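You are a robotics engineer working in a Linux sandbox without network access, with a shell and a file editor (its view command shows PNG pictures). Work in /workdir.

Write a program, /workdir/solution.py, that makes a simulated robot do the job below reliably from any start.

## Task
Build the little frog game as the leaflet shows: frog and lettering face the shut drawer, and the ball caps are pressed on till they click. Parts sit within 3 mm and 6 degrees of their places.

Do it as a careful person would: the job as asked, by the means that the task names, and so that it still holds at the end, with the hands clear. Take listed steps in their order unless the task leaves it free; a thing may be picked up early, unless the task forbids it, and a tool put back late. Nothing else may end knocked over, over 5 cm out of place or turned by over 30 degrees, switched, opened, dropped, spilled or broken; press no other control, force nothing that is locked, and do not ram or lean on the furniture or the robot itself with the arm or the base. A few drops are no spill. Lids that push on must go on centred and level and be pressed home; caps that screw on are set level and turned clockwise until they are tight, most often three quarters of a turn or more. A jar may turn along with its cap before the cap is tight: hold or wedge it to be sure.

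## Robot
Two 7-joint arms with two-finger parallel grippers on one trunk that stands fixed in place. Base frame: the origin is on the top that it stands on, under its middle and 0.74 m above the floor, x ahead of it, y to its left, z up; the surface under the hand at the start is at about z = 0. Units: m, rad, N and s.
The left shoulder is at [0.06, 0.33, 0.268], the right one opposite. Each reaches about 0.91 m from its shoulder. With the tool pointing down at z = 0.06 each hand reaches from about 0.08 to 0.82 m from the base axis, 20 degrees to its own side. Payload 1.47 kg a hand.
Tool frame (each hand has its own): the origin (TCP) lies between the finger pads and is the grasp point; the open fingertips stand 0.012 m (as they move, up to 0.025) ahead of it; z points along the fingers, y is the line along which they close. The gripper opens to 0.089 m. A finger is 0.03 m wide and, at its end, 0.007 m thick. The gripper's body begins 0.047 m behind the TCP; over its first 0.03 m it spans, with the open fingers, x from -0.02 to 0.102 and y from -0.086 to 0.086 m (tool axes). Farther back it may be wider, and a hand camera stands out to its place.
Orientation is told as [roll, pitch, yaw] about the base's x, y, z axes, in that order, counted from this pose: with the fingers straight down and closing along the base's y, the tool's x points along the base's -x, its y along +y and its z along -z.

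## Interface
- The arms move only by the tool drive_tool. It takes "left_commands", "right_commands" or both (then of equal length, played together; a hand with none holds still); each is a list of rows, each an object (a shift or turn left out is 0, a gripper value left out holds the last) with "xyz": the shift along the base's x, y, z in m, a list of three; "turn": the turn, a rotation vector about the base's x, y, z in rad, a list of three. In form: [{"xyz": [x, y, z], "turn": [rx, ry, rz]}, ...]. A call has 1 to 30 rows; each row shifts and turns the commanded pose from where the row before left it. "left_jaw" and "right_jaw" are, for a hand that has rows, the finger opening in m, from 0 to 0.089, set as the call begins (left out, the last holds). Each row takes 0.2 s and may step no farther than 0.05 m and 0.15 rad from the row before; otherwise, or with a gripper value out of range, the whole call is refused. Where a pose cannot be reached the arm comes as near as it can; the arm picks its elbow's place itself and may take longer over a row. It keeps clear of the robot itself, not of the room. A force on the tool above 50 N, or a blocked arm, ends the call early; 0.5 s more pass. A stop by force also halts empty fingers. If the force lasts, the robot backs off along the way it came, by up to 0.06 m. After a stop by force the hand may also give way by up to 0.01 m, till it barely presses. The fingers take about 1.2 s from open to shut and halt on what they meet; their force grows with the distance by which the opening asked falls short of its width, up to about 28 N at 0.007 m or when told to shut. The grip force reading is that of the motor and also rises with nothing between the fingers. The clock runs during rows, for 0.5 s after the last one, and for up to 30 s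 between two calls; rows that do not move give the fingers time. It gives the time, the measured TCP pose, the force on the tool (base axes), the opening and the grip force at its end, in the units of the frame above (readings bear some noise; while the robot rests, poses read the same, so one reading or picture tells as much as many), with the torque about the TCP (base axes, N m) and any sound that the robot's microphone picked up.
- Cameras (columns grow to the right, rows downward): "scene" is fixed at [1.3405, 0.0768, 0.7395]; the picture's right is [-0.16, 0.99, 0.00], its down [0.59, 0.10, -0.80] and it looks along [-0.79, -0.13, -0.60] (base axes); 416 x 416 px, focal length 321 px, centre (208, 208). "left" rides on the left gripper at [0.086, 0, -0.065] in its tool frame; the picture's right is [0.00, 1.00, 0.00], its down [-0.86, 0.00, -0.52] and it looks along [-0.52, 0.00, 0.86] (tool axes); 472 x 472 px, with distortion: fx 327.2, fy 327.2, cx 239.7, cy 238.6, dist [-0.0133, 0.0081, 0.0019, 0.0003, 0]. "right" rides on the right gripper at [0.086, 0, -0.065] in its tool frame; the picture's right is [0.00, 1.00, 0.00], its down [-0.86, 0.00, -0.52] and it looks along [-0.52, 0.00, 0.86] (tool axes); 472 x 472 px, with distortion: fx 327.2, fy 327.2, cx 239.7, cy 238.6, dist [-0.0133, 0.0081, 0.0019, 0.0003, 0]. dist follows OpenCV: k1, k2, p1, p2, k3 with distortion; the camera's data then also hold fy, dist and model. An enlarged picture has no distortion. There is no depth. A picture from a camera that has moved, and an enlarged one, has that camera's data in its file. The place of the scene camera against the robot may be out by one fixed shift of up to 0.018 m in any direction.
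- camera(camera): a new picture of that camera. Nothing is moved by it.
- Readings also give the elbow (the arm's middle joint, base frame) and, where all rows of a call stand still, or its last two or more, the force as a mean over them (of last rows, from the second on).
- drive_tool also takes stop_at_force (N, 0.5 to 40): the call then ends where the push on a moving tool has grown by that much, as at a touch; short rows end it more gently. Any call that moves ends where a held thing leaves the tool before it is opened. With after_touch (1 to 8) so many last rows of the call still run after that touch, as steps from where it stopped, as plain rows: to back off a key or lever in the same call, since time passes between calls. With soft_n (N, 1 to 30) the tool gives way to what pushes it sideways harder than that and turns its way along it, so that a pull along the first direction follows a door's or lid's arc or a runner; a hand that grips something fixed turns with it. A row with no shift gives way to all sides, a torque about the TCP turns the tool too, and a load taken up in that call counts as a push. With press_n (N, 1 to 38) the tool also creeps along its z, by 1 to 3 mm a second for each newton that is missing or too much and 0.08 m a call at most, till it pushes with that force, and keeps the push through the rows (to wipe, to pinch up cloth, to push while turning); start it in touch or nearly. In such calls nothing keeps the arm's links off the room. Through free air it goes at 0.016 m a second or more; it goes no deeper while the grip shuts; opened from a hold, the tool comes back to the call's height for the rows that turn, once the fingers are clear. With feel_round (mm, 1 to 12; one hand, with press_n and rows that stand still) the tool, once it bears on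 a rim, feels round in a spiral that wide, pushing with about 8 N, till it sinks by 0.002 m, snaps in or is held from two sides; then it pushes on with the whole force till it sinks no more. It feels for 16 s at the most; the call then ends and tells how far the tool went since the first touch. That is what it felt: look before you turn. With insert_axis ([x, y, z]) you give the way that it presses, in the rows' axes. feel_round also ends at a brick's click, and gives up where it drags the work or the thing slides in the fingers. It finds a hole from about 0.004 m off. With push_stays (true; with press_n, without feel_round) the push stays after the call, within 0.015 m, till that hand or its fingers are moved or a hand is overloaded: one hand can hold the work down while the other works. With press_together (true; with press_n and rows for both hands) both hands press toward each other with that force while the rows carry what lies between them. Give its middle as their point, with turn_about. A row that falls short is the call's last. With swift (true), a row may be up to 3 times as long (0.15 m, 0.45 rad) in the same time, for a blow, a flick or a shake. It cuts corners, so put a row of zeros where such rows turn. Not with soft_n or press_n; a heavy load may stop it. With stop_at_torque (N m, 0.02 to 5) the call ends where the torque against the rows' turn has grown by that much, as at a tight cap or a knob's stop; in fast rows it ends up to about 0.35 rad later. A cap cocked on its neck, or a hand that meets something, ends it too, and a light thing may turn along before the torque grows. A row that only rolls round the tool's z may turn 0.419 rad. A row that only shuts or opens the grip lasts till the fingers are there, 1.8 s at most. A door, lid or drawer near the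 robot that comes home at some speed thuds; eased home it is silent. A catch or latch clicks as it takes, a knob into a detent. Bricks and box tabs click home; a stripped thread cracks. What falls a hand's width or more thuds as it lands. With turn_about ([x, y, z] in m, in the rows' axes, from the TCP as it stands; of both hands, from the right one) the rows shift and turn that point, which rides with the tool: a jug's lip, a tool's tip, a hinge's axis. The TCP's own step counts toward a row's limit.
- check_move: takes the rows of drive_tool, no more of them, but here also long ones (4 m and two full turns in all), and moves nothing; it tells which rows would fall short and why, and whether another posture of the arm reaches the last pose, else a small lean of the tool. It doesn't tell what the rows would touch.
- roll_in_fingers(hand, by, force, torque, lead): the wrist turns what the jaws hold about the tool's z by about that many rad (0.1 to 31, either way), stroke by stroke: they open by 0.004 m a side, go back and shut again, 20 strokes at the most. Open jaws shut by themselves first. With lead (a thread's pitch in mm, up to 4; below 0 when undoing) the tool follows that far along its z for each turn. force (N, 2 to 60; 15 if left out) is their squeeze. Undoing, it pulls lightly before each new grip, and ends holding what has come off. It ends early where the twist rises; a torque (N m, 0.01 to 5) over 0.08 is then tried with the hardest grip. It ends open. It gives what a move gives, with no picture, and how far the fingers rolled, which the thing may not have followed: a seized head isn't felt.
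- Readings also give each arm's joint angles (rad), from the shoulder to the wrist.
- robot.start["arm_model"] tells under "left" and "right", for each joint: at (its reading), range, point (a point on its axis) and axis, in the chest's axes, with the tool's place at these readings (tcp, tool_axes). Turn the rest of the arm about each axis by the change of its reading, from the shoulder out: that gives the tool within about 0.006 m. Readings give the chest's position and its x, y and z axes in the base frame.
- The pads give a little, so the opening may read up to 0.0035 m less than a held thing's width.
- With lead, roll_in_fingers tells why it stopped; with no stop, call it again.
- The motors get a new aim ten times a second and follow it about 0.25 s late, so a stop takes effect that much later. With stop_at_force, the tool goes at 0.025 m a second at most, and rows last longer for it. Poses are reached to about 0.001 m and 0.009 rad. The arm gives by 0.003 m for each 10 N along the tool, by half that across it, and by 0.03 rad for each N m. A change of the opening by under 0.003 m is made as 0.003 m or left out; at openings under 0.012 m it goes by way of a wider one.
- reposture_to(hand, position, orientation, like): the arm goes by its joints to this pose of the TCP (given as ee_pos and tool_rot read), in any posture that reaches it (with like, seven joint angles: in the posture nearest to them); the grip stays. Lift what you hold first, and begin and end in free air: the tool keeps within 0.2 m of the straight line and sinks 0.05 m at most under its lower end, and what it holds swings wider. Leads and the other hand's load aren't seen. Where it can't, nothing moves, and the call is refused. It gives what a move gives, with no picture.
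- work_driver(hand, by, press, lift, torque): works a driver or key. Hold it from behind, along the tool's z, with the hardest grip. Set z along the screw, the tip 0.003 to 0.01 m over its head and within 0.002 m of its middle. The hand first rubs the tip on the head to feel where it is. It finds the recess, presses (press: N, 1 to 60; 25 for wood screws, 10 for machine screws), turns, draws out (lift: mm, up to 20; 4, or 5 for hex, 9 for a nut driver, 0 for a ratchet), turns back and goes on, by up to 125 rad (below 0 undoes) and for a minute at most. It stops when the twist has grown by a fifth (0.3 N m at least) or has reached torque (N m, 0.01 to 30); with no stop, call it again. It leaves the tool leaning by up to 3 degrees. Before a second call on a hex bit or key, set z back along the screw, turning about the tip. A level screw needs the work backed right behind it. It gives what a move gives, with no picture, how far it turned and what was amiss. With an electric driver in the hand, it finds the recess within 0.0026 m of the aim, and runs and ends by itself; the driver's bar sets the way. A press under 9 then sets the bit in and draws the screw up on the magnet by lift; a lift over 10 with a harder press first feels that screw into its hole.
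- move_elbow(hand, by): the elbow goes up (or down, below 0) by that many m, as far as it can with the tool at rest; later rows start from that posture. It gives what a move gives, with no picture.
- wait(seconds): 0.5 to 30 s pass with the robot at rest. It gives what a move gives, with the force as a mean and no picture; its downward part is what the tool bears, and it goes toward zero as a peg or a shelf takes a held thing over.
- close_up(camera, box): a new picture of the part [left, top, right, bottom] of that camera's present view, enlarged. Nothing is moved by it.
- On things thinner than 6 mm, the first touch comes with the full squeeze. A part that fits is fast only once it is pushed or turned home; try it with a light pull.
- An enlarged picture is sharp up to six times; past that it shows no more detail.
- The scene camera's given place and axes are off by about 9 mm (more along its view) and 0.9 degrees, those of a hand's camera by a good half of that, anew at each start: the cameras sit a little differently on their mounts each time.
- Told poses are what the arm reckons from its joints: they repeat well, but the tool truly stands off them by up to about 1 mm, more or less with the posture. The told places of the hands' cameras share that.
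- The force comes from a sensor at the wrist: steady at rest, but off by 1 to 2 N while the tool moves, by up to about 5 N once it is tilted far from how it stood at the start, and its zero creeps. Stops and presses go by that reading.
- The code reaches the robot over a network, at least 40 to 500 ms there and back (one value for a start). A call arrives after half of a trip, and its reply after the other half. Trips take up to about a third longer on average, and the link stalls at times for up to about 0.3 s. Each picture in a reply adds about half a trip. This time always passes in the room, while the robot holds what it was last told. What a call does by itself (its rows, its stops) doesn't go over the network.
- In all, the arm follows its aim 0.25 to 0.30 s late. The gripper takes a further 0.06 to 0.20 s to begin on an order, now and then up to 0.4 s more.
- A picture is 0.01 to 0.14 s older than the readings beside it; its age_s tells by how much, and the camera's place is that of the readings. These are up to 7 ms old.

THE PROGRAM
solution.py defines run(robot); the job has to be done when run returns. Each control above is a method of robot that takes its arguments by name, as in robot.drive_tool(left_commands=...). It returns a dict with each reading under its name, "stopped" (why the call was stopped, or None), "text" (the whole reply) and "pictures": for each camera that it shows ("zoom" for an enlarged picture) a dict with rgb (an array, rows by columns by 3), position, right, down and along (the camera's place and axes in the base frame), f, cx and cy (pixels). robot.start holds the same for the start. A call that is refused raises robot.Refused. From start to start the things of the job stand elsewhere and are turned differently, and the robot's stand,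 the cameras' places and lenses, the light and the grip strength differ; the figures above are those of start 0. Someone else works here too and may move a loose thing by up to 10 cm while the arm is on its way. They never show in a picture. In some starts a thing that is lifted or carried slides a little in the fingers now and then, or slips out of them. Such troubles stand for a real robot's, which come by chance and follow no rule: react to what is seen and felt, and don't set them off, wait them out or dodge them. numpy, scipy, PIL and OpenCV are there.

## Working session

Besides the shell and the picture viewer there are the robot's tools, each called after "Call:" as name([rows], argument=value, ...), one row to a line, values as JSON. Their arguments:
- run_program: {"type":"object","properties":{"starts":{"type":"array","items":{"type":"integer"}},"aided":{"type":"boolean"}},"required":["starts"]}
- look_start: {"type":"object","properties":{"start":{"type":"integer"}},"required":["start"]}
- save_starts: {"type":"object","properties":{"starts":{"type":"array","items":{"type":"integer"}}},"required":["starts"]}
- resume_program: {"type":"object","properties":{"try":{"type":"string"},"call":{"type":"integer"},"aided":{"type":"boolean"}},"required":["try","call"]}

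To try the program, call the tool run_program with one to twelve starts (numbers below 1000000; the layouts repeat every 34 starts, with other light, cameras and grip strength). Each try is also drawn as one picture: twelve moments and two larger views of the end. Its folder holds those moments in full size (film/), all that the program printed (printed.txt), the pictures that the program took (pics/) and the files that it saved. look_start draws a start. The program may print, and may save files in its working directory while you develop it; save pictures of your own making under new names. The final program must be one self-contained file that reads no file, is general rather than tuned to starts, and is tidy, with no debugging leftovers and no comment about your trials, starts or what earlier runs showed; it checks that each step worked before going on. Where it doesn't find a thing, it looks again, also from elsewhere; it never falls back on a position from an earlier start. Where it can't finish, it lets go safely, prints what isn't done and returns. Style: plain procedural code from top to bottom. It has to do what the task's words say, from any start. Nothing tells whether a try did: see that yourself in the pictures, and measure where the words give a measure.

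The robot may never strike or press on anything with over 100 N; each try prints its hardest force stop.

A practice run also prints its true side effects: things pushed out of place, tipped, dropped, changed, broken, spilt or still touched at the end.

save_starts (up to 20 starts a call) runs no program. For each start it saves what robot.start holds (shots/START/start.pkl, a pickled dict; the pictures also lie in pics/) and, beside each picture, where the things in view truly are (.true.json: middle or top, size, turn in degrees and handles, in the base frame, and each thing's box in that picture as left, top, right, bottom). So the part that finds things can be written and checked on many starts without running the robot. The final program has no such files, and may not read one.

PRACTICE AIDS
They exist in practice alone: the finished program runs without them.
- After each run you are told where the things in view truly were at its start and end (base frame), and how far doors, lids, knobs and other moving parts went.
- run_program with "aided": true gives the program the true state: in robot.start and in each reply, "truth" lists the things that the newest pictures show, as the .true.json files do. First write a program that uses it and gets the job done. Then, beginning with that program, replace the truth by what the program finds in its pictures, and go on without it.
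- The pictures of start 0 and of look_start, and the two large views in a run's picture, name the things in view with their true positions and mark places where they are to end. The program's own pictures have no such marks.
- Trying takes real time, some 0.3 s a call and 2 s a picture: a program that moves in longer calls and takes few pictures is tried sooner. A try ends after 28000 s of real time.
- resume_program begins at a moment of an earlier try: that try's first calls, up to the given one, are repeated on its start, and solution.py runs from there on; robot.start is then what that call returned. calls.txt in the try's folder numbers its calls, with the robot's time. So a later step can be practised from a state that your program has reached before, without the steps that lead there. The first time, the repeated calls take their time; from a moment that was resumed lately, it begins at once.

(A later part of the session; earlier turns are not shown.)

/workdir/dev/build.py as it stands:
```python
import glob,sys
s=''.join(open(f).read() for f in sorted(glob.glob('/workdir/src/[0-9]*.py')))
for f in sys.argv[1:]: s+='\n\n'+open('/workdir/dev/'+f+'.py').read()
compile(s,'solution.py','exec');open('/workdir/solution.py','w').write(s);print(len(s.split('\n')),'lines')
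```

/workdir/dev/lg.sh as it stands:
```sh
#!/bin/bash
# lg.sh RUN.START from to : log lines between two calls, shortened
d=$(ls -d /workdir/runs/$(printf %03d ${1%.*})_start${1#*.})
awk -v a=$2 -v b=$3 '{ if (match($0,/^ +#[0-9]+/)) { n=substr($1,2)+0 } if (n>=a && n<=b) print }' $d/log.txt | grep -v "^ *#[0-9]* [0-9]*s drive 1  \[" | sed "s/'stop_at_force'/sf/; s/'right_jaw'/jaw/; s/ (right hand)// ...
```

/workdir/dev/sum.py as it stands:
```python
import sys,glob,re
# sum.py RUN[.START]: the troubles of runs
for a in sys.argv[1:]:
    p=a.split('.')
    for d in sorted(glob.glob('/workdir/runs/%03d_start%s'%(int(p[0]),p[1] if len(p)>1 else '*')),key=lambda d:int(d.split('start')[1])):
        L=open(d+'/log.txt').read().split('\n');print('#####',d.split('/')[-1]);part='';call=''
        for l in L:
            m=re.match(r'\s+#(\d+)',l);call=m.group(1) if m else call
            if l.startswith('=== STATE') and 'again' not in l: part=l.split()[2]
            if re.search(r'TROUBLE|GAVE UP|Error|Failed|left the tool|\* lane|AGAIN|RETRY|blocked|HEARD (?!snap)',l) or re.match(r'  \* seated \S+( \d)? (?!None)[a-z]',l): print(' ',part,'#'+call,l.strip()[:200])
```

```bash
cd /workdir
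python dev/build.py hook full
```

```text
2021 lines
```

Call:
run_program(starts=[3,7], aided=true)

```text
start 3: the program ran to its end; ended at 2201 s after 802 calls; force stops 0; side effects: none; picture: runs/033_start3/film.png
truly, at the start (base frame, m): game case middle [0.493, 0.005, 0.089], turned 130.0 degrees; back board middle [0.138, 0.074, 0.07], turned 135.0 degrees; side board middle [0.173, 0.11, 0.053], turned 135.0 degrees; side board middle [0.209, 0.145, 0.053], turned 135.0 degrees; frog middle [0.307, -0.091, 0.033], turned -71.0 degrees; mill post middle [0.368, 0.163, 0.03], turned 135.0 degrees; bridge middle [0.283, 0.247, 0.033], turned -135.0 degrees; mill post middle [0.332, 0.198, 0.03], turned 135.0 degrees; bridge middle [0.23, 0.301, 0.033], turned -135.0 degrees; mill wheel middle [0.604, -0.194, 0.015], turned 32.0 degrees; score drawer middle [0.784, -0.293, 0.019], turned 60.0 degrees; ball cap middle [0.397, -0.187, 0.013], turned -111.0 degrees; ball cap middle [0.664, -0.473, 0.013], turned 129.0 degrees; leaflet middle [0.431, -0.464, 0.133], turned 138.0 degrees
truly, at the end (base frame, m): game case middle [0.494, 0.019, 0.089], turned 51.0 degrees; back board middle [0.417, 0.081, 0.124], turned 51.0 degrees; side board middle [0.426, -0.066, 0.107], turned 141.0 degrees; side board middle [0.562, 0.104, 0.107], turned 141.0 degrees; frog middle [0.494, 0.018, 0.091], turned 52.0 degrees; mill post middle [0.528, -0.041, 0.072], turned -128.0 degrees; bridge middle [0.45, -0.033, 0.075], turned -129.0 degrees; mill post middle [0.56, -0.001, 0.072], turned 52.0 degrees; bridge middle [0.535, 0.073, 0.075], turned -129.0 degrees; mill wheel middle [0.544, -0.021, 0.088], turned -129.0 degrees; score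 drawer middle [0.517, 0.002, 0.027], turned 51.0 degrees; ball cap middle [0.347, -0.005, 0.186], turned 114.0 degrees; ball cap middle [0.319, 0.006, 0.013], turned -44.0 degrees
gave up cap 2

start 7: the program ran to its end; ended at 1230 s after 519 calls; force stops 0; side effects: none; picture: runs/033_start7/film.png
truly, at the start (base frame, m): game case middle [0.428, -0.102, 0.089], turned 135.0 degrees; back board middle [0.138, 0.074, 0.07], turned 135.0 degrees; side board middle [0.173, 0.11, 0.053], turned 135.0 degrees; side board middle [0.209, 0.145, 0.053], turned 135.0 degrees; frog middle [0.49, 0.091, 0.033], turned 10.0 degrees; mill post middle [0.368, 0.163, 0.03], turned 135.0 degrees; bridge middle [0.283, 0.247, 0.033], turned -135.0 degrees; mill post middle [0.332, 0.198, 0.03], turned 135.0 degrees; bridge middle [0.23, 0.301, 0.033], turned -135.0 degrees; mill wheel middle [0.441, -0.333, 0.015], turned 32.0 degrees; score drawer middle [0.68, -0.219, 0.019], turned 135.0 degrees; ball cap middle [0.559, -0.413, 0.013], turned 81.0 degrees; ball cap middle [0.808, -0.377, 0.013], turned -138.0 degrees; leaflet middle [0.372, -0.52, 0.133], turned 128.0 degrees
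truly, at the end (base frame, m): game case middle [0.428, -0.102, 0.089], turned 135.0 degrees; back board middle [0.358, -0.172, 0.124], turned 135.0 degrees; side board middle [0.505, -0.178, 0.107], turned -135.0 degrees; side board middle [0.35, -0.025, 0.107], turned -135.0 degrees; frog middle [0.429, -0.101, 0.091], turned 135.0 degrees; mill post middle [0.492, -0.074, 0.072], turned 135.0 degrees; bridge middle [0.474, -0.151, 0.075], turned -45.0 degrees; mill post middle [0.454, -0.037, 0.072], turned 136.0 degrees; bridge middle [0.378, -0.055, 0.075], turned 135.0 degrees; mill wheel middle [0.473, -0.056, 0.088], turned -45.0 degrees; score drawer middle [0.449, -0.08, 0.027], turned 135.0 degrees; ball cap middle [0.435, -0.25, 0.186], turned -93.0 degrees; ball cap middle [0.517, -0.216, 0.013], turned -171.0 degrees; leaflet middle [0.372, -0.52, 0.133], turned 128.0 degrees
gave up cap 2
```

```bash
cd /workdir; python dev/sum.py 33 | cut -c1-210 | awk '!s[substr($0,index($0,"*"))]++ || /AGAIN/' | head -70
```

```text
##### 033_start3
  drawer #25 * lane 17 [-14.1  -1.2   0.    0.    0.  -80. ] ['frog', 'wheel', 'cap 2']
  drawer #82 #82 303s drive 26 {'stop_at_force': 22} [490.5 130.1 159.6] F [ 0.2 -0.3  0.2] w 0.0 j [-0.1 -0.1] stopped in row 25 (right hand): the held thing left the tool; the commanded pose is now the mea
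  drawer #87 * AGAIN case
  drawer #90 * AGAIN found case [560.5  18.1   0.1   0.   -0.   69.5] moved [55.8 26. ]
  drawer #95 * lane 7 [-21.1  56.2   0.    0.    0.  -20. ] []
  drawer #109 * lane 1 [ 0. -0.  0.  0.  0. -0.] []
  cap1 #321 #321 994s drive 1 {'stop_at_force': 15} [ 663.1 -470.1   56.8] F [ 1.3 -0.3 -0.8] w 0.0 j [ 0.2 -1.6] stopped in row 1 (right hand): the held thing left the tool; the commanded pose is now the meas
  cap1 #321 * TROUBLE the cap 1 slipped from the fingers
  cap1 #323 * AGAIN cap 1
  cap1 #335 * AGAIN examined [ 675.  -475.    12.5] 0.97 0.98
  cap1 #335 * AGAIN found cap 1 [ 689.2 -476.9   12.5   -7.8  -90.9  -12.8] moved [11.7 10.5]
  cap2 #363 #363 1107s drive 30  [ 452.9 -182.7  250.2] F [ 1.  -0.6 -1. ] w 0.0 j [ 0.  -1.9] stopped in row 12 (right hand): the held thing left the tool; the commanded pose is now the mea  HEARD thud
  cap2 #363 * TROUBLE the hand was stopped in row 12 (right hand): the held thing left the tool; the commanded pose is now the measured one
  cap2 #365 * AGAIN cap 2
  cap2 #376 * AGAIN examined [ 455.  -165.    12.5] 0.96 0.97
  cap2 #376 * AGAIN found cap 2 [ 471.1 -161.6   12.7   11.7  -90.3   14.4] moved [-0.4 40. ]
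  side1 #614 #614 1715s drive 1 {'stop_at_force': 15} [419.4 -60.1 154.9] F [-1.4 -0.2 -0.1] w 6.1 j [-0.2  1.3]   HEARD pop, thud
  side2 #707 * AGAIN cap 1
  side2 #718 * AGAIN examined [450.  210.   12.5] 0.95 0.97
  side2 #718 * AGAIN found cap 1 [465.4 191.   12.2 -31.8 -86.1 -32.3] moved [118.6 195.1]
  side2 #727 * AGAIN cap 2
  side2 #740 * AGAIN examined [320.   10.   12.5] 0.91 0.91
  side2 #740 * AGAIN found cap 2 [330.4  20.1  12.8  34.8 -86.6  37.5] moved [-153.2 -148.2]
  cap2 #800 * TROUBLE there is no way to move the cap 2
  cap2 #801 * GAVE UP cap 2 there is no way to move the cap 2 [(array([347.,  -5., 186.]), 114.0, 0), (array([319.,   6.,  13.]), -44.0, 90)]
##### 033_start7
  drawer #27 * lane 1 [-0.  0.  0.  0.  0. -0.] ['frog']
  drawer #30 * AGAIN frog
  drawer #41 * AGAIN examined [575.  55.  33.] 0.86 0.83
  drawer #41 * AGAIN found frog [567.   63.7  -0.1   0.1   0.1  18.8] moved [ 77.5 -30.7]
  drawer #64 * lane 1 [ 0. -0.  0.  0.  0.  0.] []
  bridge2 #240 * TROUBLE the bridge 2 would not go in
  bridge2 #270 * TROUBLE the hand did not arrive
  bridge2 #280 * AGAIN bridge 2
  bridge2 #290 * AGAIN examined [ 595. -255.    6.] 0.86 0.83
  bridge2 #290 * AGAIN found bridge 2 [ 610.5 -270.2    9.3    0.3    0.3 -173.7] moved [ 0.3 -1.3]
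  cap2 #480 #480 1130s drive 12  [ 761.6 -366.6  247.8] F [0.5 0.1 0.4] w 0.0 j [-0.4  0.8] stopped in row 6 (right hand): the held thing left the tool; the commanded pose is now the meas  HEARD thud
  cap2 #480 * TROUBLE the hand was stopped in row 6 (right hand): the held thing left the tool; the commanded pose is now the measured one
  cap2 #482 * AGAIN cap 2
  cap2 #498 * AGAIN examined [ 800.  -195.    12.5] 0.97 0.99
  cap2 #498 * AGAIN found cap 2 [ 798.2 -180.9   12.6   69.9  -67.5   62.6] moved [ 19.8 178.7]
  cap2 #506 #506 1182s drive 16  [ 530.4 -345.7  202.5] F [0.7 0.1 0.2] w 0.0 j [-0.4  1.8] stopped in row 16 (right hand): the held thing left the tool; the commanded pose is now the mea  HEARD thud
  cap2 #506 * TROUBLE the hand was stopped in row 16 (right hand): the held thing left the tool; the commanded pose is now the measured one
  cap2 #508 * AGAIN cap 2
  cap2 #518 * AGAIN examined [ 515.  -215.    12.5] 0.95 0.96
  cap2 #518 * AGAIN found cap 2 [ 514.2 -199.1   13.    78.5  -60.9   72.1] moved [-33.6 151. ]
  cap2 #519 * GAVE UP cap 2 there is no way to move the cap 2 [(array([ 435., -250.,  186.]), -93.0, 0), (array([ 517., -216.,   13.]), -171.0, 90)]
```

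```bash
cd /workdir; grep -n "STATE" runs/033_start3/log.txt | tr '\n' ' ' | cut -c1-900; echo; dev/lg.sh 33.3 392 440 "view\|drive\|move_" | cut -c1-120 | head -50
```

```text
26:=== STATE drawer call 25 106:=== STATE again87 call 87 176:=== STATE frog call 136 202:=== STATE bridge1 call 153 229:=== STATE bridge2 call 170 255:=== STATE post1 call 186 282:=== STATE post2 call 203 309:=== STATE wheel call 220 336:=== STATE back call 238 373:=== STATE side1 call 261 428:=== STATE side2 call 296 456:=== STATE cap1 call 314 470:=== STATE again323 call 323 515:=== STATE cap2 call 355 530:=== STATE again365 call 365 858:=== STATE side1 call 605 913:=== STATE side2 call 640 1020:=== STATE again707 call 707 1048:=== STATE again727 call 727 1064:=== STATE side1 call 740 1096:=== STATE side2 call 760 1133:=== STATE cap1 call 783 1160:=== STATE cap2 call 800 

 * pressed 2.78 
 * refit case right 0.87 65 [-0. -0. -0. 0. -0. 0.]
 * refit case scene 0.81 37 [-0. 1.1 0. 0. -0. 0. ]
 * hold 1 0.66 [-0.1 0.1 0. -0. 0.1 -0.1]
 * follow [-1.1 -0.6 2.6 0.1 0.2 -0.1]
 * pressed 2.7 
 * hold 2 0.89 [0.5 -0.2 -0.4 0. 0.2 -0.1]
 * refit case right 0.86 67 [-0.3 0.5 0.1 0. -0. 0.2]
 * refit case scene 0.79 37 [-0.3 1.3 0. 0. -0. 0. ]
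 * hold 1 0.72 [-0.2 0.1 -0.1 -0. 0.2 -0. ]
 * follow [-0.3 -0.6 5.2 -0.2 -0.1 -0.2]
 * pressed 1.94 
```

```bash
cd /workdir; dev/lg.sh 33.3 380 400 "view" | cut -c1-150; echo ....; grep -n "DOUBT\|\* seat\|snap" runs/033_start3/log.txt | cut -c1-130 | sed -n '9,42p'
```

```text
 #380 1155s drive 3 {sf: 5} [460.4 -165.2 32.4] F [0.2 -0.5 -0.4] w 38.9 j [0.2 0.2] 
 #381 1157s drive 2 {jaw: 0.0} [460.5 -165.1 32.7] F [0.3 -0.3 -0.1] w 24.8 j [0.2 0.2] 
 #383 1160s drive 1 {sf: 15} [460.5 -165.4 57.9] F [0.1 -0.4 -0.6] w 24.8 j [0.2 0.2] 
 #384 1168s drive 29 [472.1 174.5 326.1] F [-0.3 -1.7 -1.1] w 24.5 j [0.3 -1.1] 
 #385 1169s move_ 0 {'hand': 'right', 'by': 0.3} [471.8 174.8 325.3] F [-0.8 -1.3 -0.8] w 24.5 j [0.3 -1.1] 
 #386 1175s drive 4 {sf: 10} [470.9 173.8 200.3] F [-0.7 -1.3 -1. ] w 24.5 j [0.3 -0.9] 
 #387 1176s move_ 0 {'hand': 'right', 'by': 0.3} [470.8 173.8 200.2] F [-0.8 -1.4 -0.8] w 24.5 j [0.1 -0.9] 
 * refit case right 0.85 63 [-0.1 -0.7 -0.1 0. -0. -0.1]
 * refit case scene 0.76 37 [-0.2 0.6 0. 0. -0. 0. ]
 * hold 1 0.88 [0.2 0.2 0.3 -0. 0.4 -0. ]
 #390 1182s drive 11 {sf: 5} [473.1 173.5 182.4] F [-0.3 -1.1 -0.1] w 24.5 j [0. -0.8] stopped in row 11: FORCE
 * follow [-1.2 -0.4 2.6 0.1 0. 0.1]
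 #391 1184s drive 8 {'press_n': 12, 'insert_axis': [0, 0, -1]} [473.2 173.6 182.1] F [-4.8 -4.2 12. ] w 24.5 j [0. -0.8] 
 #392 1187s drive 8 {'press_n': 20, 'insert_axis': [0, 0, -1]} [473.2 173.7 182. ] F [-8.1 -6.7 19.5] w 24.5 j [0. -0.8] 
 #393 1189s drive 8 {'press_n': 28, 'insert_axis': [0, 0, -1]} [473.4 173.9 182.1] F [-10.4 -8.6 27.3] w 24.5 j [0. -0.8] 
 #394 1192s drive 8 {'press_n': 35, 'insert_axis': [0, 0, -1]} [473.6 174.3 181.9] F [-12.7 -10. 35.6] w 24.5 j [0. -0.8] 
 #395 1194s drive 8 {'press_n': 38, 'insert_axis': [0, 0, -1]} [473.6 174.5 181.8] F [-13.4 -10. 38.1] w 24.5 j [0. -0.8] 
 * pressed 2.78 
 #396 1196s drive 3 [473.6 174.5 181.8] F [-13.3 -10. 38.1] w 24.5 j [0. -0.8] 
 #397 1200s drive 13 {sf: 4} [473.5 174.1 182.2] F [-4.5 -3.6 20.1] w 24.5 j [0. -0.8] 
 #399 1203s drive 2 {sf: 20} [472.9 173.3 184.4] F [2.6 0.8 -2.2] w 24.5 j [0.1 -0.9] 
 #400 1204s drive 2 [469.9 173.3 238.2] F [-0.6 -1.6 -0.5] w 24.5 j [0. -0.9] 
....
427:  * seat side 1 1 0.94 79 [ 0.   0.2  0.  -0.1 -0.  -0. ]
455:  * seat side 2 1 0.95 94 [-0.  -0.5  0.   0.   0.  -0. ]
507:   #351 1073s drive 8 {'press_n': 12, 'insert_axis': [0, 0, -1]} [337.3   6.6 189.5] F [-0.9 -6.3 12.8] w 24.5 j [ 0.4 -0.6]  
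508:  * pressed -0.99 snap
514:  * seat cap 1 1 0.87 104 [-0.7  0.1 -0.   0.  -0.  -0. ]
813:  * seat cap 2 1 0.88 88 [ 0.9 -0.5  0.1 -0.  -0.  -0. ]
823:  * seat drawer 4 0.97 215 [-0.1 -0.5  0.1 -0.1  0.  -0.1]
824:  * seat frog 4 0.72 690 [-0.5  0.9  0.3  0.1 -0.3  0.6]
825:  * seat bridge 1 4 0.62 553 [ 0.8 -0.3 -0.4 -0.  -0.   0.1]
826:  * seat bridge 2 4 0.63 547 [ 0.9  0.  -0.3  0.  -0.1  0.3]
827:  * seat post 1 4 0.81 274 [ 0.3  0.4 -0.2 -0.1  0.  -0.1]
828:  * seat post 2 4 0.83 281 [-0.2  0.6 -0.1 -0.  -0.  -0.1]
829:  * seat wheel 4 0.93 409 [-0.  -0.1  0.3  0.1 -0.   0.1]
830:  * seat back 4 0.97 511 [ 1.  -0.1  0.3  0.1 -0.  -0. ]
831:  * seat side 1 4 0.86 329 [-3.4  0.2  0.3  0.1  0.4 -0. ]
832:  * DOUBT side 1
842:  * seat side 1 4 0.9 332 [-4.  -0.1  0.8 -0.1  0.4  0. ]
843:  * seat side 2 4 0.96 324 [-4.3  0.6  0.8  0.1  0.4  0. ]
844:  * DOUBT side 2
855:  * seat side 2 4 0.86 309 [-2.7  0.2  3.5 -0.2  1.  -0. ]
856:  * seat cap 1 4 0.97 331 [ 0.4  0.1  0.   0.  -0.1  0. ]
857:  * seat cap 2 4 0.96 206 [-1.   0.4  0.6  0.1  0.1  0. ]
912:  * seat side 1 1 0.95 90 [-0.  -0.1  0.  -0.   0.   0.2]
963:  * seat side 2 1 0.95 93 [-0.  -0.5  0.   0.   0.  -0. ]
972:  * seat drawer 4 0.97 216 [-0.  -0.1  0.  -0.  -0.  -0. ]
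973:  * seat frog 4 0.74 692 [ 0.4 -0.   0.2  0.1 -0.1  0.2]
974:  * seat bridge 1 4 0.62 558 [ 0.1 -0.1 -0.2 -0.  -0.  -0.1]
975:  * seat bridge 2 4 0.65 540 [-0.1  0.  -0.1 -0.1 -0.  -0.3]
976:  * seat post 1 4 0.8 273 [-0.4  0.2 -0.1 -0.   0.  -0. ]
977:  * seat post 2 4 0.79 280 [ 0.2 -0.  -0.1 -0.   0.  -0. ]
978:  * seat wheel 4 0.94 411 [-0.1  0.1  0.2  0.1 -0.1  0.3]
979:  * seat back 4 0.98 511 [ 0.1  0.2  0.   0.1 -0.  -0.1]
980:  * seat side 1 4 0.83 330 [-3.1  0.2  0.3  0.1  0.4 -0.1]
981:  * DOUBT side 1
```

```bash
cd /workdir; wc -l src/*.py
```

```text
  117 src/10_geometry.py
  169 src/20_models.py
  220 src/30_vision.py
  133 src/40_search.py
  285 src/50_motion.py
  218 src/60_survey.py
  178 src/70_grasps.py
  119 src/75_lane.py
  323 src/80_handling.py
  179 src/90_steps.py
 1941 total
```

```bash
cd /workdir; cat src/80_handling.py
```

```text
# ---------------------------------------------------------------- picking up and putting down

# How freely a fit may move each of these, from hardly to far: (reach, leeway).
BASE_TRIALS = [(3, (1.5, 1.5, 0.4, 0.002, 0.002, 0.008)), (8, (5, 5, 0.5, 0.002, 0.002, 0.03)), (25, on_table(25))]
HOLD_TRIALS = [(3, (0.5, 0.3, 0.4, 0.004, 0.01, 0.004)), (8, (4, 0.5, 4, 0.01, 0.15, 0.01)), (20, (10, 0.5, 10, 0.02, 0.4, 0.02))]
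SEAT_TRIALS = [(4, (1, 1, 0.2, 0.004, 0.004, 0.015)), (8, (4, 4, 4, 0.1, 0.1, 0.1))]


def base_fit(name, views, trials):
    """The case or a rack as the views show it, or None if they don't."""
    pose = flat(*WORLD[name]['pose'][:2, 3], yaw_of(WORLD[name]['pose']))
    if name == 'case':
        body = best_fit(body_of(name, pose), views, others_than(name), trials)
    else:
        body = best_fit(filled(name, pose), views, others_than(name, *contents(name)), trials)
    trace('refit', name, views[0]['camera'], body['score'], sum(m['total'] for m in body['matches']), six(inv(pose) @ body['pose']))
    return body if body['score'] > 0.5 and sum(len(match['points']) for match in body['matches']) > 40 else None


def refit(name, views, trials=BASE_TRIALS[:2]):
    """Corrects the pose of the case or a rack, and so of all that is in it; tells whether it is seen there."""
    body = base_fit(name, views, trials)
    if body:
        move_base(name, body['pose'])
    return bool(body)


def confirm(name):
    """Looks at a thing from where the hand is and corrects its pose. Gives the name of what isn't seen there, if any."""
    body = WORLD[name]
    if name == 'case':
        return None if refit(name, [look()]) else name
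    if body.get('base'):
        views = [look()]
        base_seen = refit(body['base'], views)
        found = best_fit(body, views, others_than(name), SEAT_TRIALS[:1])
        trace('confirm', name, found['score'], six(inv(body['pose']) @ found['pose']))
        if found['score'] < (0.4 if base_seen else 0.65):
            return name if base_seen else body['base']
        body.update(pose=found['pose'], seat=inv(WORLD[body['base']]['pose']) @ found['pose'])
        return None
    middle, radius = extent(body)
    starts = turned([centred(body)], (0, -12, 12, -24, 24, -36, 36))
    found = locate(body['kind'], [look('right', middle, radius + 25)], others_than(name), middle, 20, starts)
    trace('confirm', name, found['merit'], found['score'], six(inv(body['pose']) @ found['pose']))
    if found['merit'] < 0.6:
        return name
    body['pose'] = found['pose']
    return None


def apart(first, second):
    """How far the same thing at two poses lies from itself, at the most."""
    return norm(corners_of(first) - corners_of(second), axis=1).max()


def approach(name, choose):
    """Brings the open hand round a thing, with the grasp that choose gives for where it lies."""
    for _ in range(6):
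        grasp = choose()
        if not grasp:
            return None
        trace('grasp', name, grasp['cost'], six(inv(grasp['hold'])), grasp['jaw'])
        ARM['used'].append((name, inv(grasp['hold'])))
        planned = dict(WORLD[name])
        travel(planned['pose'] @ inv(grasp['hold']) @ shift(z=-STAND_OFF), grasp['jaw'])
        lost = confirm(name)
        if lost:
            find_again(lost)
        elif apart(planned, WORLD[name]) < 8:
            goal = WORLD[name]['pose'] @ inv(grasp['hold'])
            if not drive([goal @ shift(z=15 - STAND_OFF), goal], stop_at_force=5) and at(goal):
                return grasp
            drive([goal @ shift(z=-STAND_OFF)])
    raise Failed(f'the hand could not get at the {name}')


def take(name, choose):
    """Grips a thing; gives the grasp, or None if there is none."""
    for _ in range(4):
        grasp = approach(name, choose)
        if not grasp:
            return None
        set_jaw(0)
        if abs(ARM['width'] - grasp['width']) < 3.5:
            error = inv(ARM['tool']) @ WORLD[name]['pose'] @ inv(grasp['hold'])
            ARM.update(held=name, hold=shift(error[0, 3], 0, error[2, 3]) @ grasp['hold'], grasp=grasp, heard='')
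            WORLD[name]['base'] = None
            return grasp
        let_go(grasp['jaw'], STAND_OFF)
    raise Failed(f'the {name} could not be gripped')


def let_go(width, back=55):
    if ARM['held']:
        move_base(ARM['held'], held_body()['pose'])
        ARM['held'] = None
    set_jaw(width)
    drive([ARM['tool'] @ shift(z=-back)], pace=15, stop_at_force=15)


def check_grip():
    if abs(ARM['width'] - ARM['grasp']['width']) > 0.5 * ARM['grasp']['width'] or 'left the tool' in (ARM['reading']['stopped'] or ''):
        raise Failed(f"the {ARM['held']} slipped from the fingers")


def lift():
    drive([shift(z=25) @ ARM['tool']], stop_at_force=15)
    check_grip()


def measure_hold(views, thorough=False):
    """Finds the held part, which may have slid or turned between the pads, in the views."""
    part, others, tool = held_body(), others_than(), ARM['tool']
    views = [dict(view, screens=view['screens'][:-1]) for view in views]
    best = best_fit(part, views, others, HOLD_TRIALS, tool, 0.15)
    trace('hold', len(views), best['score'], six(inv(tool) @ best['pose'] @ inv(part['pose']) @ tool))
    if best['score'] < (0.85 if thorough else 0.55):
        pads = tool @ shift(z=finger_tip(ARM['width']) - 12)
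        slides = [pads @ shift(x, 0, z) @ spin(turn * Y_AXIS) @ inv(pads)
                  for x, z in ((0, 0), (-9, 0), (9, 0), (0, 9)) for turn in np.linspace(-0.6, 0.6, 9)]
        slid = max((fit(dict(part, pose=slide @ part['pose']), views, others, *HOLD_TRIALS[1], tool, 0.15) for slide in slides),
                   key=lambda found: found['score'])
        trace('hold wide', slid['score'], six(inv(tool) @ slid['pose'] @ inv(part['pose']) @ tool))
        best = slid if slid['score'] > best['score'] + 0.15 else best
    if best['score'] < 0.35:
        raise Failed(f"the {ARM['held']} isn't seen in the hand")
    ARM['hold'] = inv(tool) @ best['pose']


def inspect_hold():
    """Shows the held part broadside to the scene camera, which then sees any slide that the hand's camera can't."""
    place = ARM['tool'][:3, 3]
    sight = told_eye(ARM['start']['pictures']['scene'])[:3, 3] - place
    poses = [raised(upright(*place, np.arctan2(sight[1], sight[0]) + turn * DEG), 130) for turn in (90, -90, 60, -60, 120, -120)]
    points, boxes = obstacles(), moving_boxes()
    for pose in [shift(z=rise) @ pose for rise in (0, 40, 80, 120) for pose in poses]:
        _, room, chain = (each[0] for each in postures([pose]))
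        if room > 0.05 and gap_at(points, pose, chain, boxes, 30) > 25:
            travel(pose)
            break
    middle, radius = extent(held_body())
    measure_hold([look(), look('scene', middle, radius + 40)], thorough=True)


def measure_at(base):
    """Finds the held part and the case or rack that it is to go in, in the same pictures; tells whether that is still there."""
    own = look()
    middle, radius = extent(held_body())
    seen = ARM['held'] != 'drawer' and refit(base, [own])
    if seen:
        scene = look('scene', middle - [0, 0, 25], radius + 60)
        found = base_fit(base, [scene], [(4, (3, 3, 0.01, 1e-4, 1e-4, 1e-4))])
    else:
        scene = look('scene', extent(WORLD[base])[0], 1.7 * extent(WORLD[base])[1])
        found = base_fit(base, [scene], BASE_TRIALS)
        if not found:
            return False
        if apart(body_of(base, found['pose']), WORLD[base]) > 2:
            move_base(base, found['pose'])
    if found:
        scene['centre'] = scene['centre'] + project(scene, carry(found['pose'] @ inv(WORLD[base]['pose']), middle)) - project(scene, middle)
    measure_hold([own, scene] if found else [own])
    return True


def follow(way, beyond, force):
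    """Moves the held part slowly along a straight way and a little beyond, till it meets something."""
    ahead = unit(way[-1][:3, 3] - way[0][:3, 3])
    drive([pose @ inv(ARM['hold']) for pose in (shift(*ahead * 5) @ way[0], shift(*ahead * beyond) @ way[-1])], 2.5, stop_at_force=force)
    check_grip()
    trace('follow', six(inv(way[-1]) @ held_body()['pose']))


def shortfall(way):
    """How far the held part stands before the end of a way."""
    return (way[-1] - held_body()['pose'])[:3, 3] @ unit(way[-1][:3, 3] - way[0][:3, 3])


def present_grasp():
    return dict(ARM['grasp'], hold=ARM['hold'])


def hover(name, base):
    """Brings the held part to the start of its way in, as measured there. Gives that way."""
    for _ in range(5):
        pair = best_pair([present_grasp()], ways_in(name, base), obstacles())
        if not pair:
            raise Failed(f'the {name} has no way in as it is held')
        planned = WORLD[base]['pose']
        travel(pair['way'][0] @ inv(ARM['hold']))
        if not measure_at(base):
            find_again(base)
            continue
        way = [WORLD[base]['pose'] @ inv(planned) @ pose for pose in pair['way']]
        if apart(held_body(), dict(held_body(), pose=way[0])) < 9:
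            return way
    raise Failed(f'the {name} could not be lined up')


def press_cap(way):
    """Presses the held cap on to its pin; tells whether it clicked or, at least, holds against a light pull."""
    down = [0, 0, -1]
    if shortfall(way) > 3 and 'snap' not in ARM['heard']:
        stay(2, press_n=18, feel_round=5, insert_axis=down)
    for force in (12, 20, 28, 35, 38):
        if 'snap' not in ARM['heard'] and shortfall(way) < 3:
            stay(8, press_n=force, insert_axis=down)
            check_grip()
    trace('pressed', shortfall(way), ARM['heard'])
    return 'snap' in ARM['heard'] or holds_fast()


def holds_fast():
    """Tries the held part with a light pull."""
    stay(3)
    start = ARM['tool']
    drive([shift(z=12) @ start], 1, stop_at_force=4)
    check_grip()
    return ARM['tool'][2, 3] - start[2, 3] < 3 and ARM['force'][2] < 1


NUDGES = [(0, 0)] * 3 + [(-1.3, 0), (1.3, 0), (0, 1.3), (0, -1.3), (0, 0), (1.6, 1.6), (-1.6, -1.6), (1.6, -1.6), (-1.6, 1.6)]


def put_in(name, base='case'):
    """Lowers or slides the held part in and lets go; where it catches, it is measured and lined up anew."""
    kind = WORLD[name]['kind']
    for attempt, (x, y) in enumerate(NUDGES[2:] if kind == 'drawer' else NUDGES):
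        if attempt in (2, 7) and kind != 'drawer':
            inspect_hold()
        way = hover(name, base)
        nudge = shift(*WORLD[base]['pose'][:3, :3] @ ((y, 0, x) if kind == 'drawer' else (x, y, 0)))
        follow([nudge @ pose for pose in way], *((0, 4) if kind == 'drawer' else (3, 5)))
        seat = inv(WORLD[base]['pose']) @ way[-1]
        drop = seat[2, 3] - seats(name, base)[0][2, 3]
        seat = shift(0, -shortfall(way) * (kind == 'drawer'), -drop) @ seat
        if kind == 'drawer':
            went_in = seat[1, 3] > -245
        else:
            went_in = press_cap(way) if kind == 'cap' else shortfall(way) < min(3, 6.5 - drop)
        if went_in:
            let_go(ARM['grasp']['width'] + 8)
            WORLD[name].update(base=base, seat=seat, pose=WORLD[base]['pose'] @ seat, pressed=True)
            return
        stay(1)
        drive([way[0] @ inv(ARM['hold'])], pace=15, stop_at_force=20)
        check_grip()
    raise Failed(f'the {name} would not go in')


def set_down(pose):
    """Lays the held part on the table."""
    name, way = ARM['held'], way_down(pose)[0][1]
    travel(way[0] @ inv(ARM['hold']))
    with contextlib.suppress(Failed):
        measure_hold([look()])
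    follow(way, 3, 3)
    let_go(ARM['grasp']['jaw'])
    if name == 'frog' and pose[2, 2] < 0.99:
        find_again(name)


def rack_pair(name, choices):
    """The best of the grasps for putting a part back into its rack, if it has come out of one."""
    body = WORLD[name]
    return 'rack' in body and not body.get('base') and best_pair(choices, ways_in(name, body['rack']), obstacles(name))


def move_aside(name, kept_free):
    """Puts a part back into its rack, or else lays it down at a handy place."""
    def choose():
        choices = pickable(name, WORLD[name]['pose'], obstacles(name))
        pair = rack_pair(name, choices)
        if pair:
            return dict(pair, racked=True)
        pose = place_aside(name, choices, kept_free)
        return None if pose is None else best_pair(choices, way_down(pose), obstacles(name))

    grasp = take(name, choose)
    if not grasp:
        raise Failed(f'there is no way to move the {name}')
    lift()
    if grasp.get('racked'):
        put_in(name, WORLD[name]['rack'])
    else:
        set_down(grasp['way'][-1])


def lay_anywhere():
    """Lowers what the hand holds on to a free place of the table, whichever way up it is, and lets go."""
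    name = ARM['held']
    spot = free_spots(name, corners_of(WORLD['case']))[0]
    tool = upright(*spot, 0, azimuth(spot) + PI)
    travel(shift(z=35 - lowest(tool, *moving_boxes())) @ tool)
    drive([shift(z=finger_tip(ARM['width']) + 2) @ tool], 2.5, stop_at_force=3)
    let_go(min(89, ARM['width'] + 14))
    WORLD[name]['lost'] = True


def free_hand():
    """After a mishap: puts away what the hand still holds, or looks for what has fallen out of it."""
    name = ARM['held']
    set_jaw(0)
    if name == 'case':
        let_go(ARM['grasp']['jaw'])
    elif ARM['width'] < 2.5:
        WORLD[name].update(pose=held_body()['pose'], lost=True, pressed='snap' in ARM['heard'])
        ARM['held'] = None
        find_again(name)
    elif ARM['grasp'].get('stubborn') and WORLD[name]['kind'] not in ('back', 'side'):
        lay_anywhere()
    else:
        ARM['grasp']['stubborn'] = True
        inspect_hold()
        if rack_pair(name, [present_grasp()]):
            return put_in(name, WORLD[name]['rack'])
        pose = None if WORLD[name]['kind'] in ('back', 'side') else place_aside(name, [present_grasp()], corners_of(WORLD['case']))
        if pose is None:
            raise Failed(f'there is no place for the {name}')
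        set_down(pose)
```

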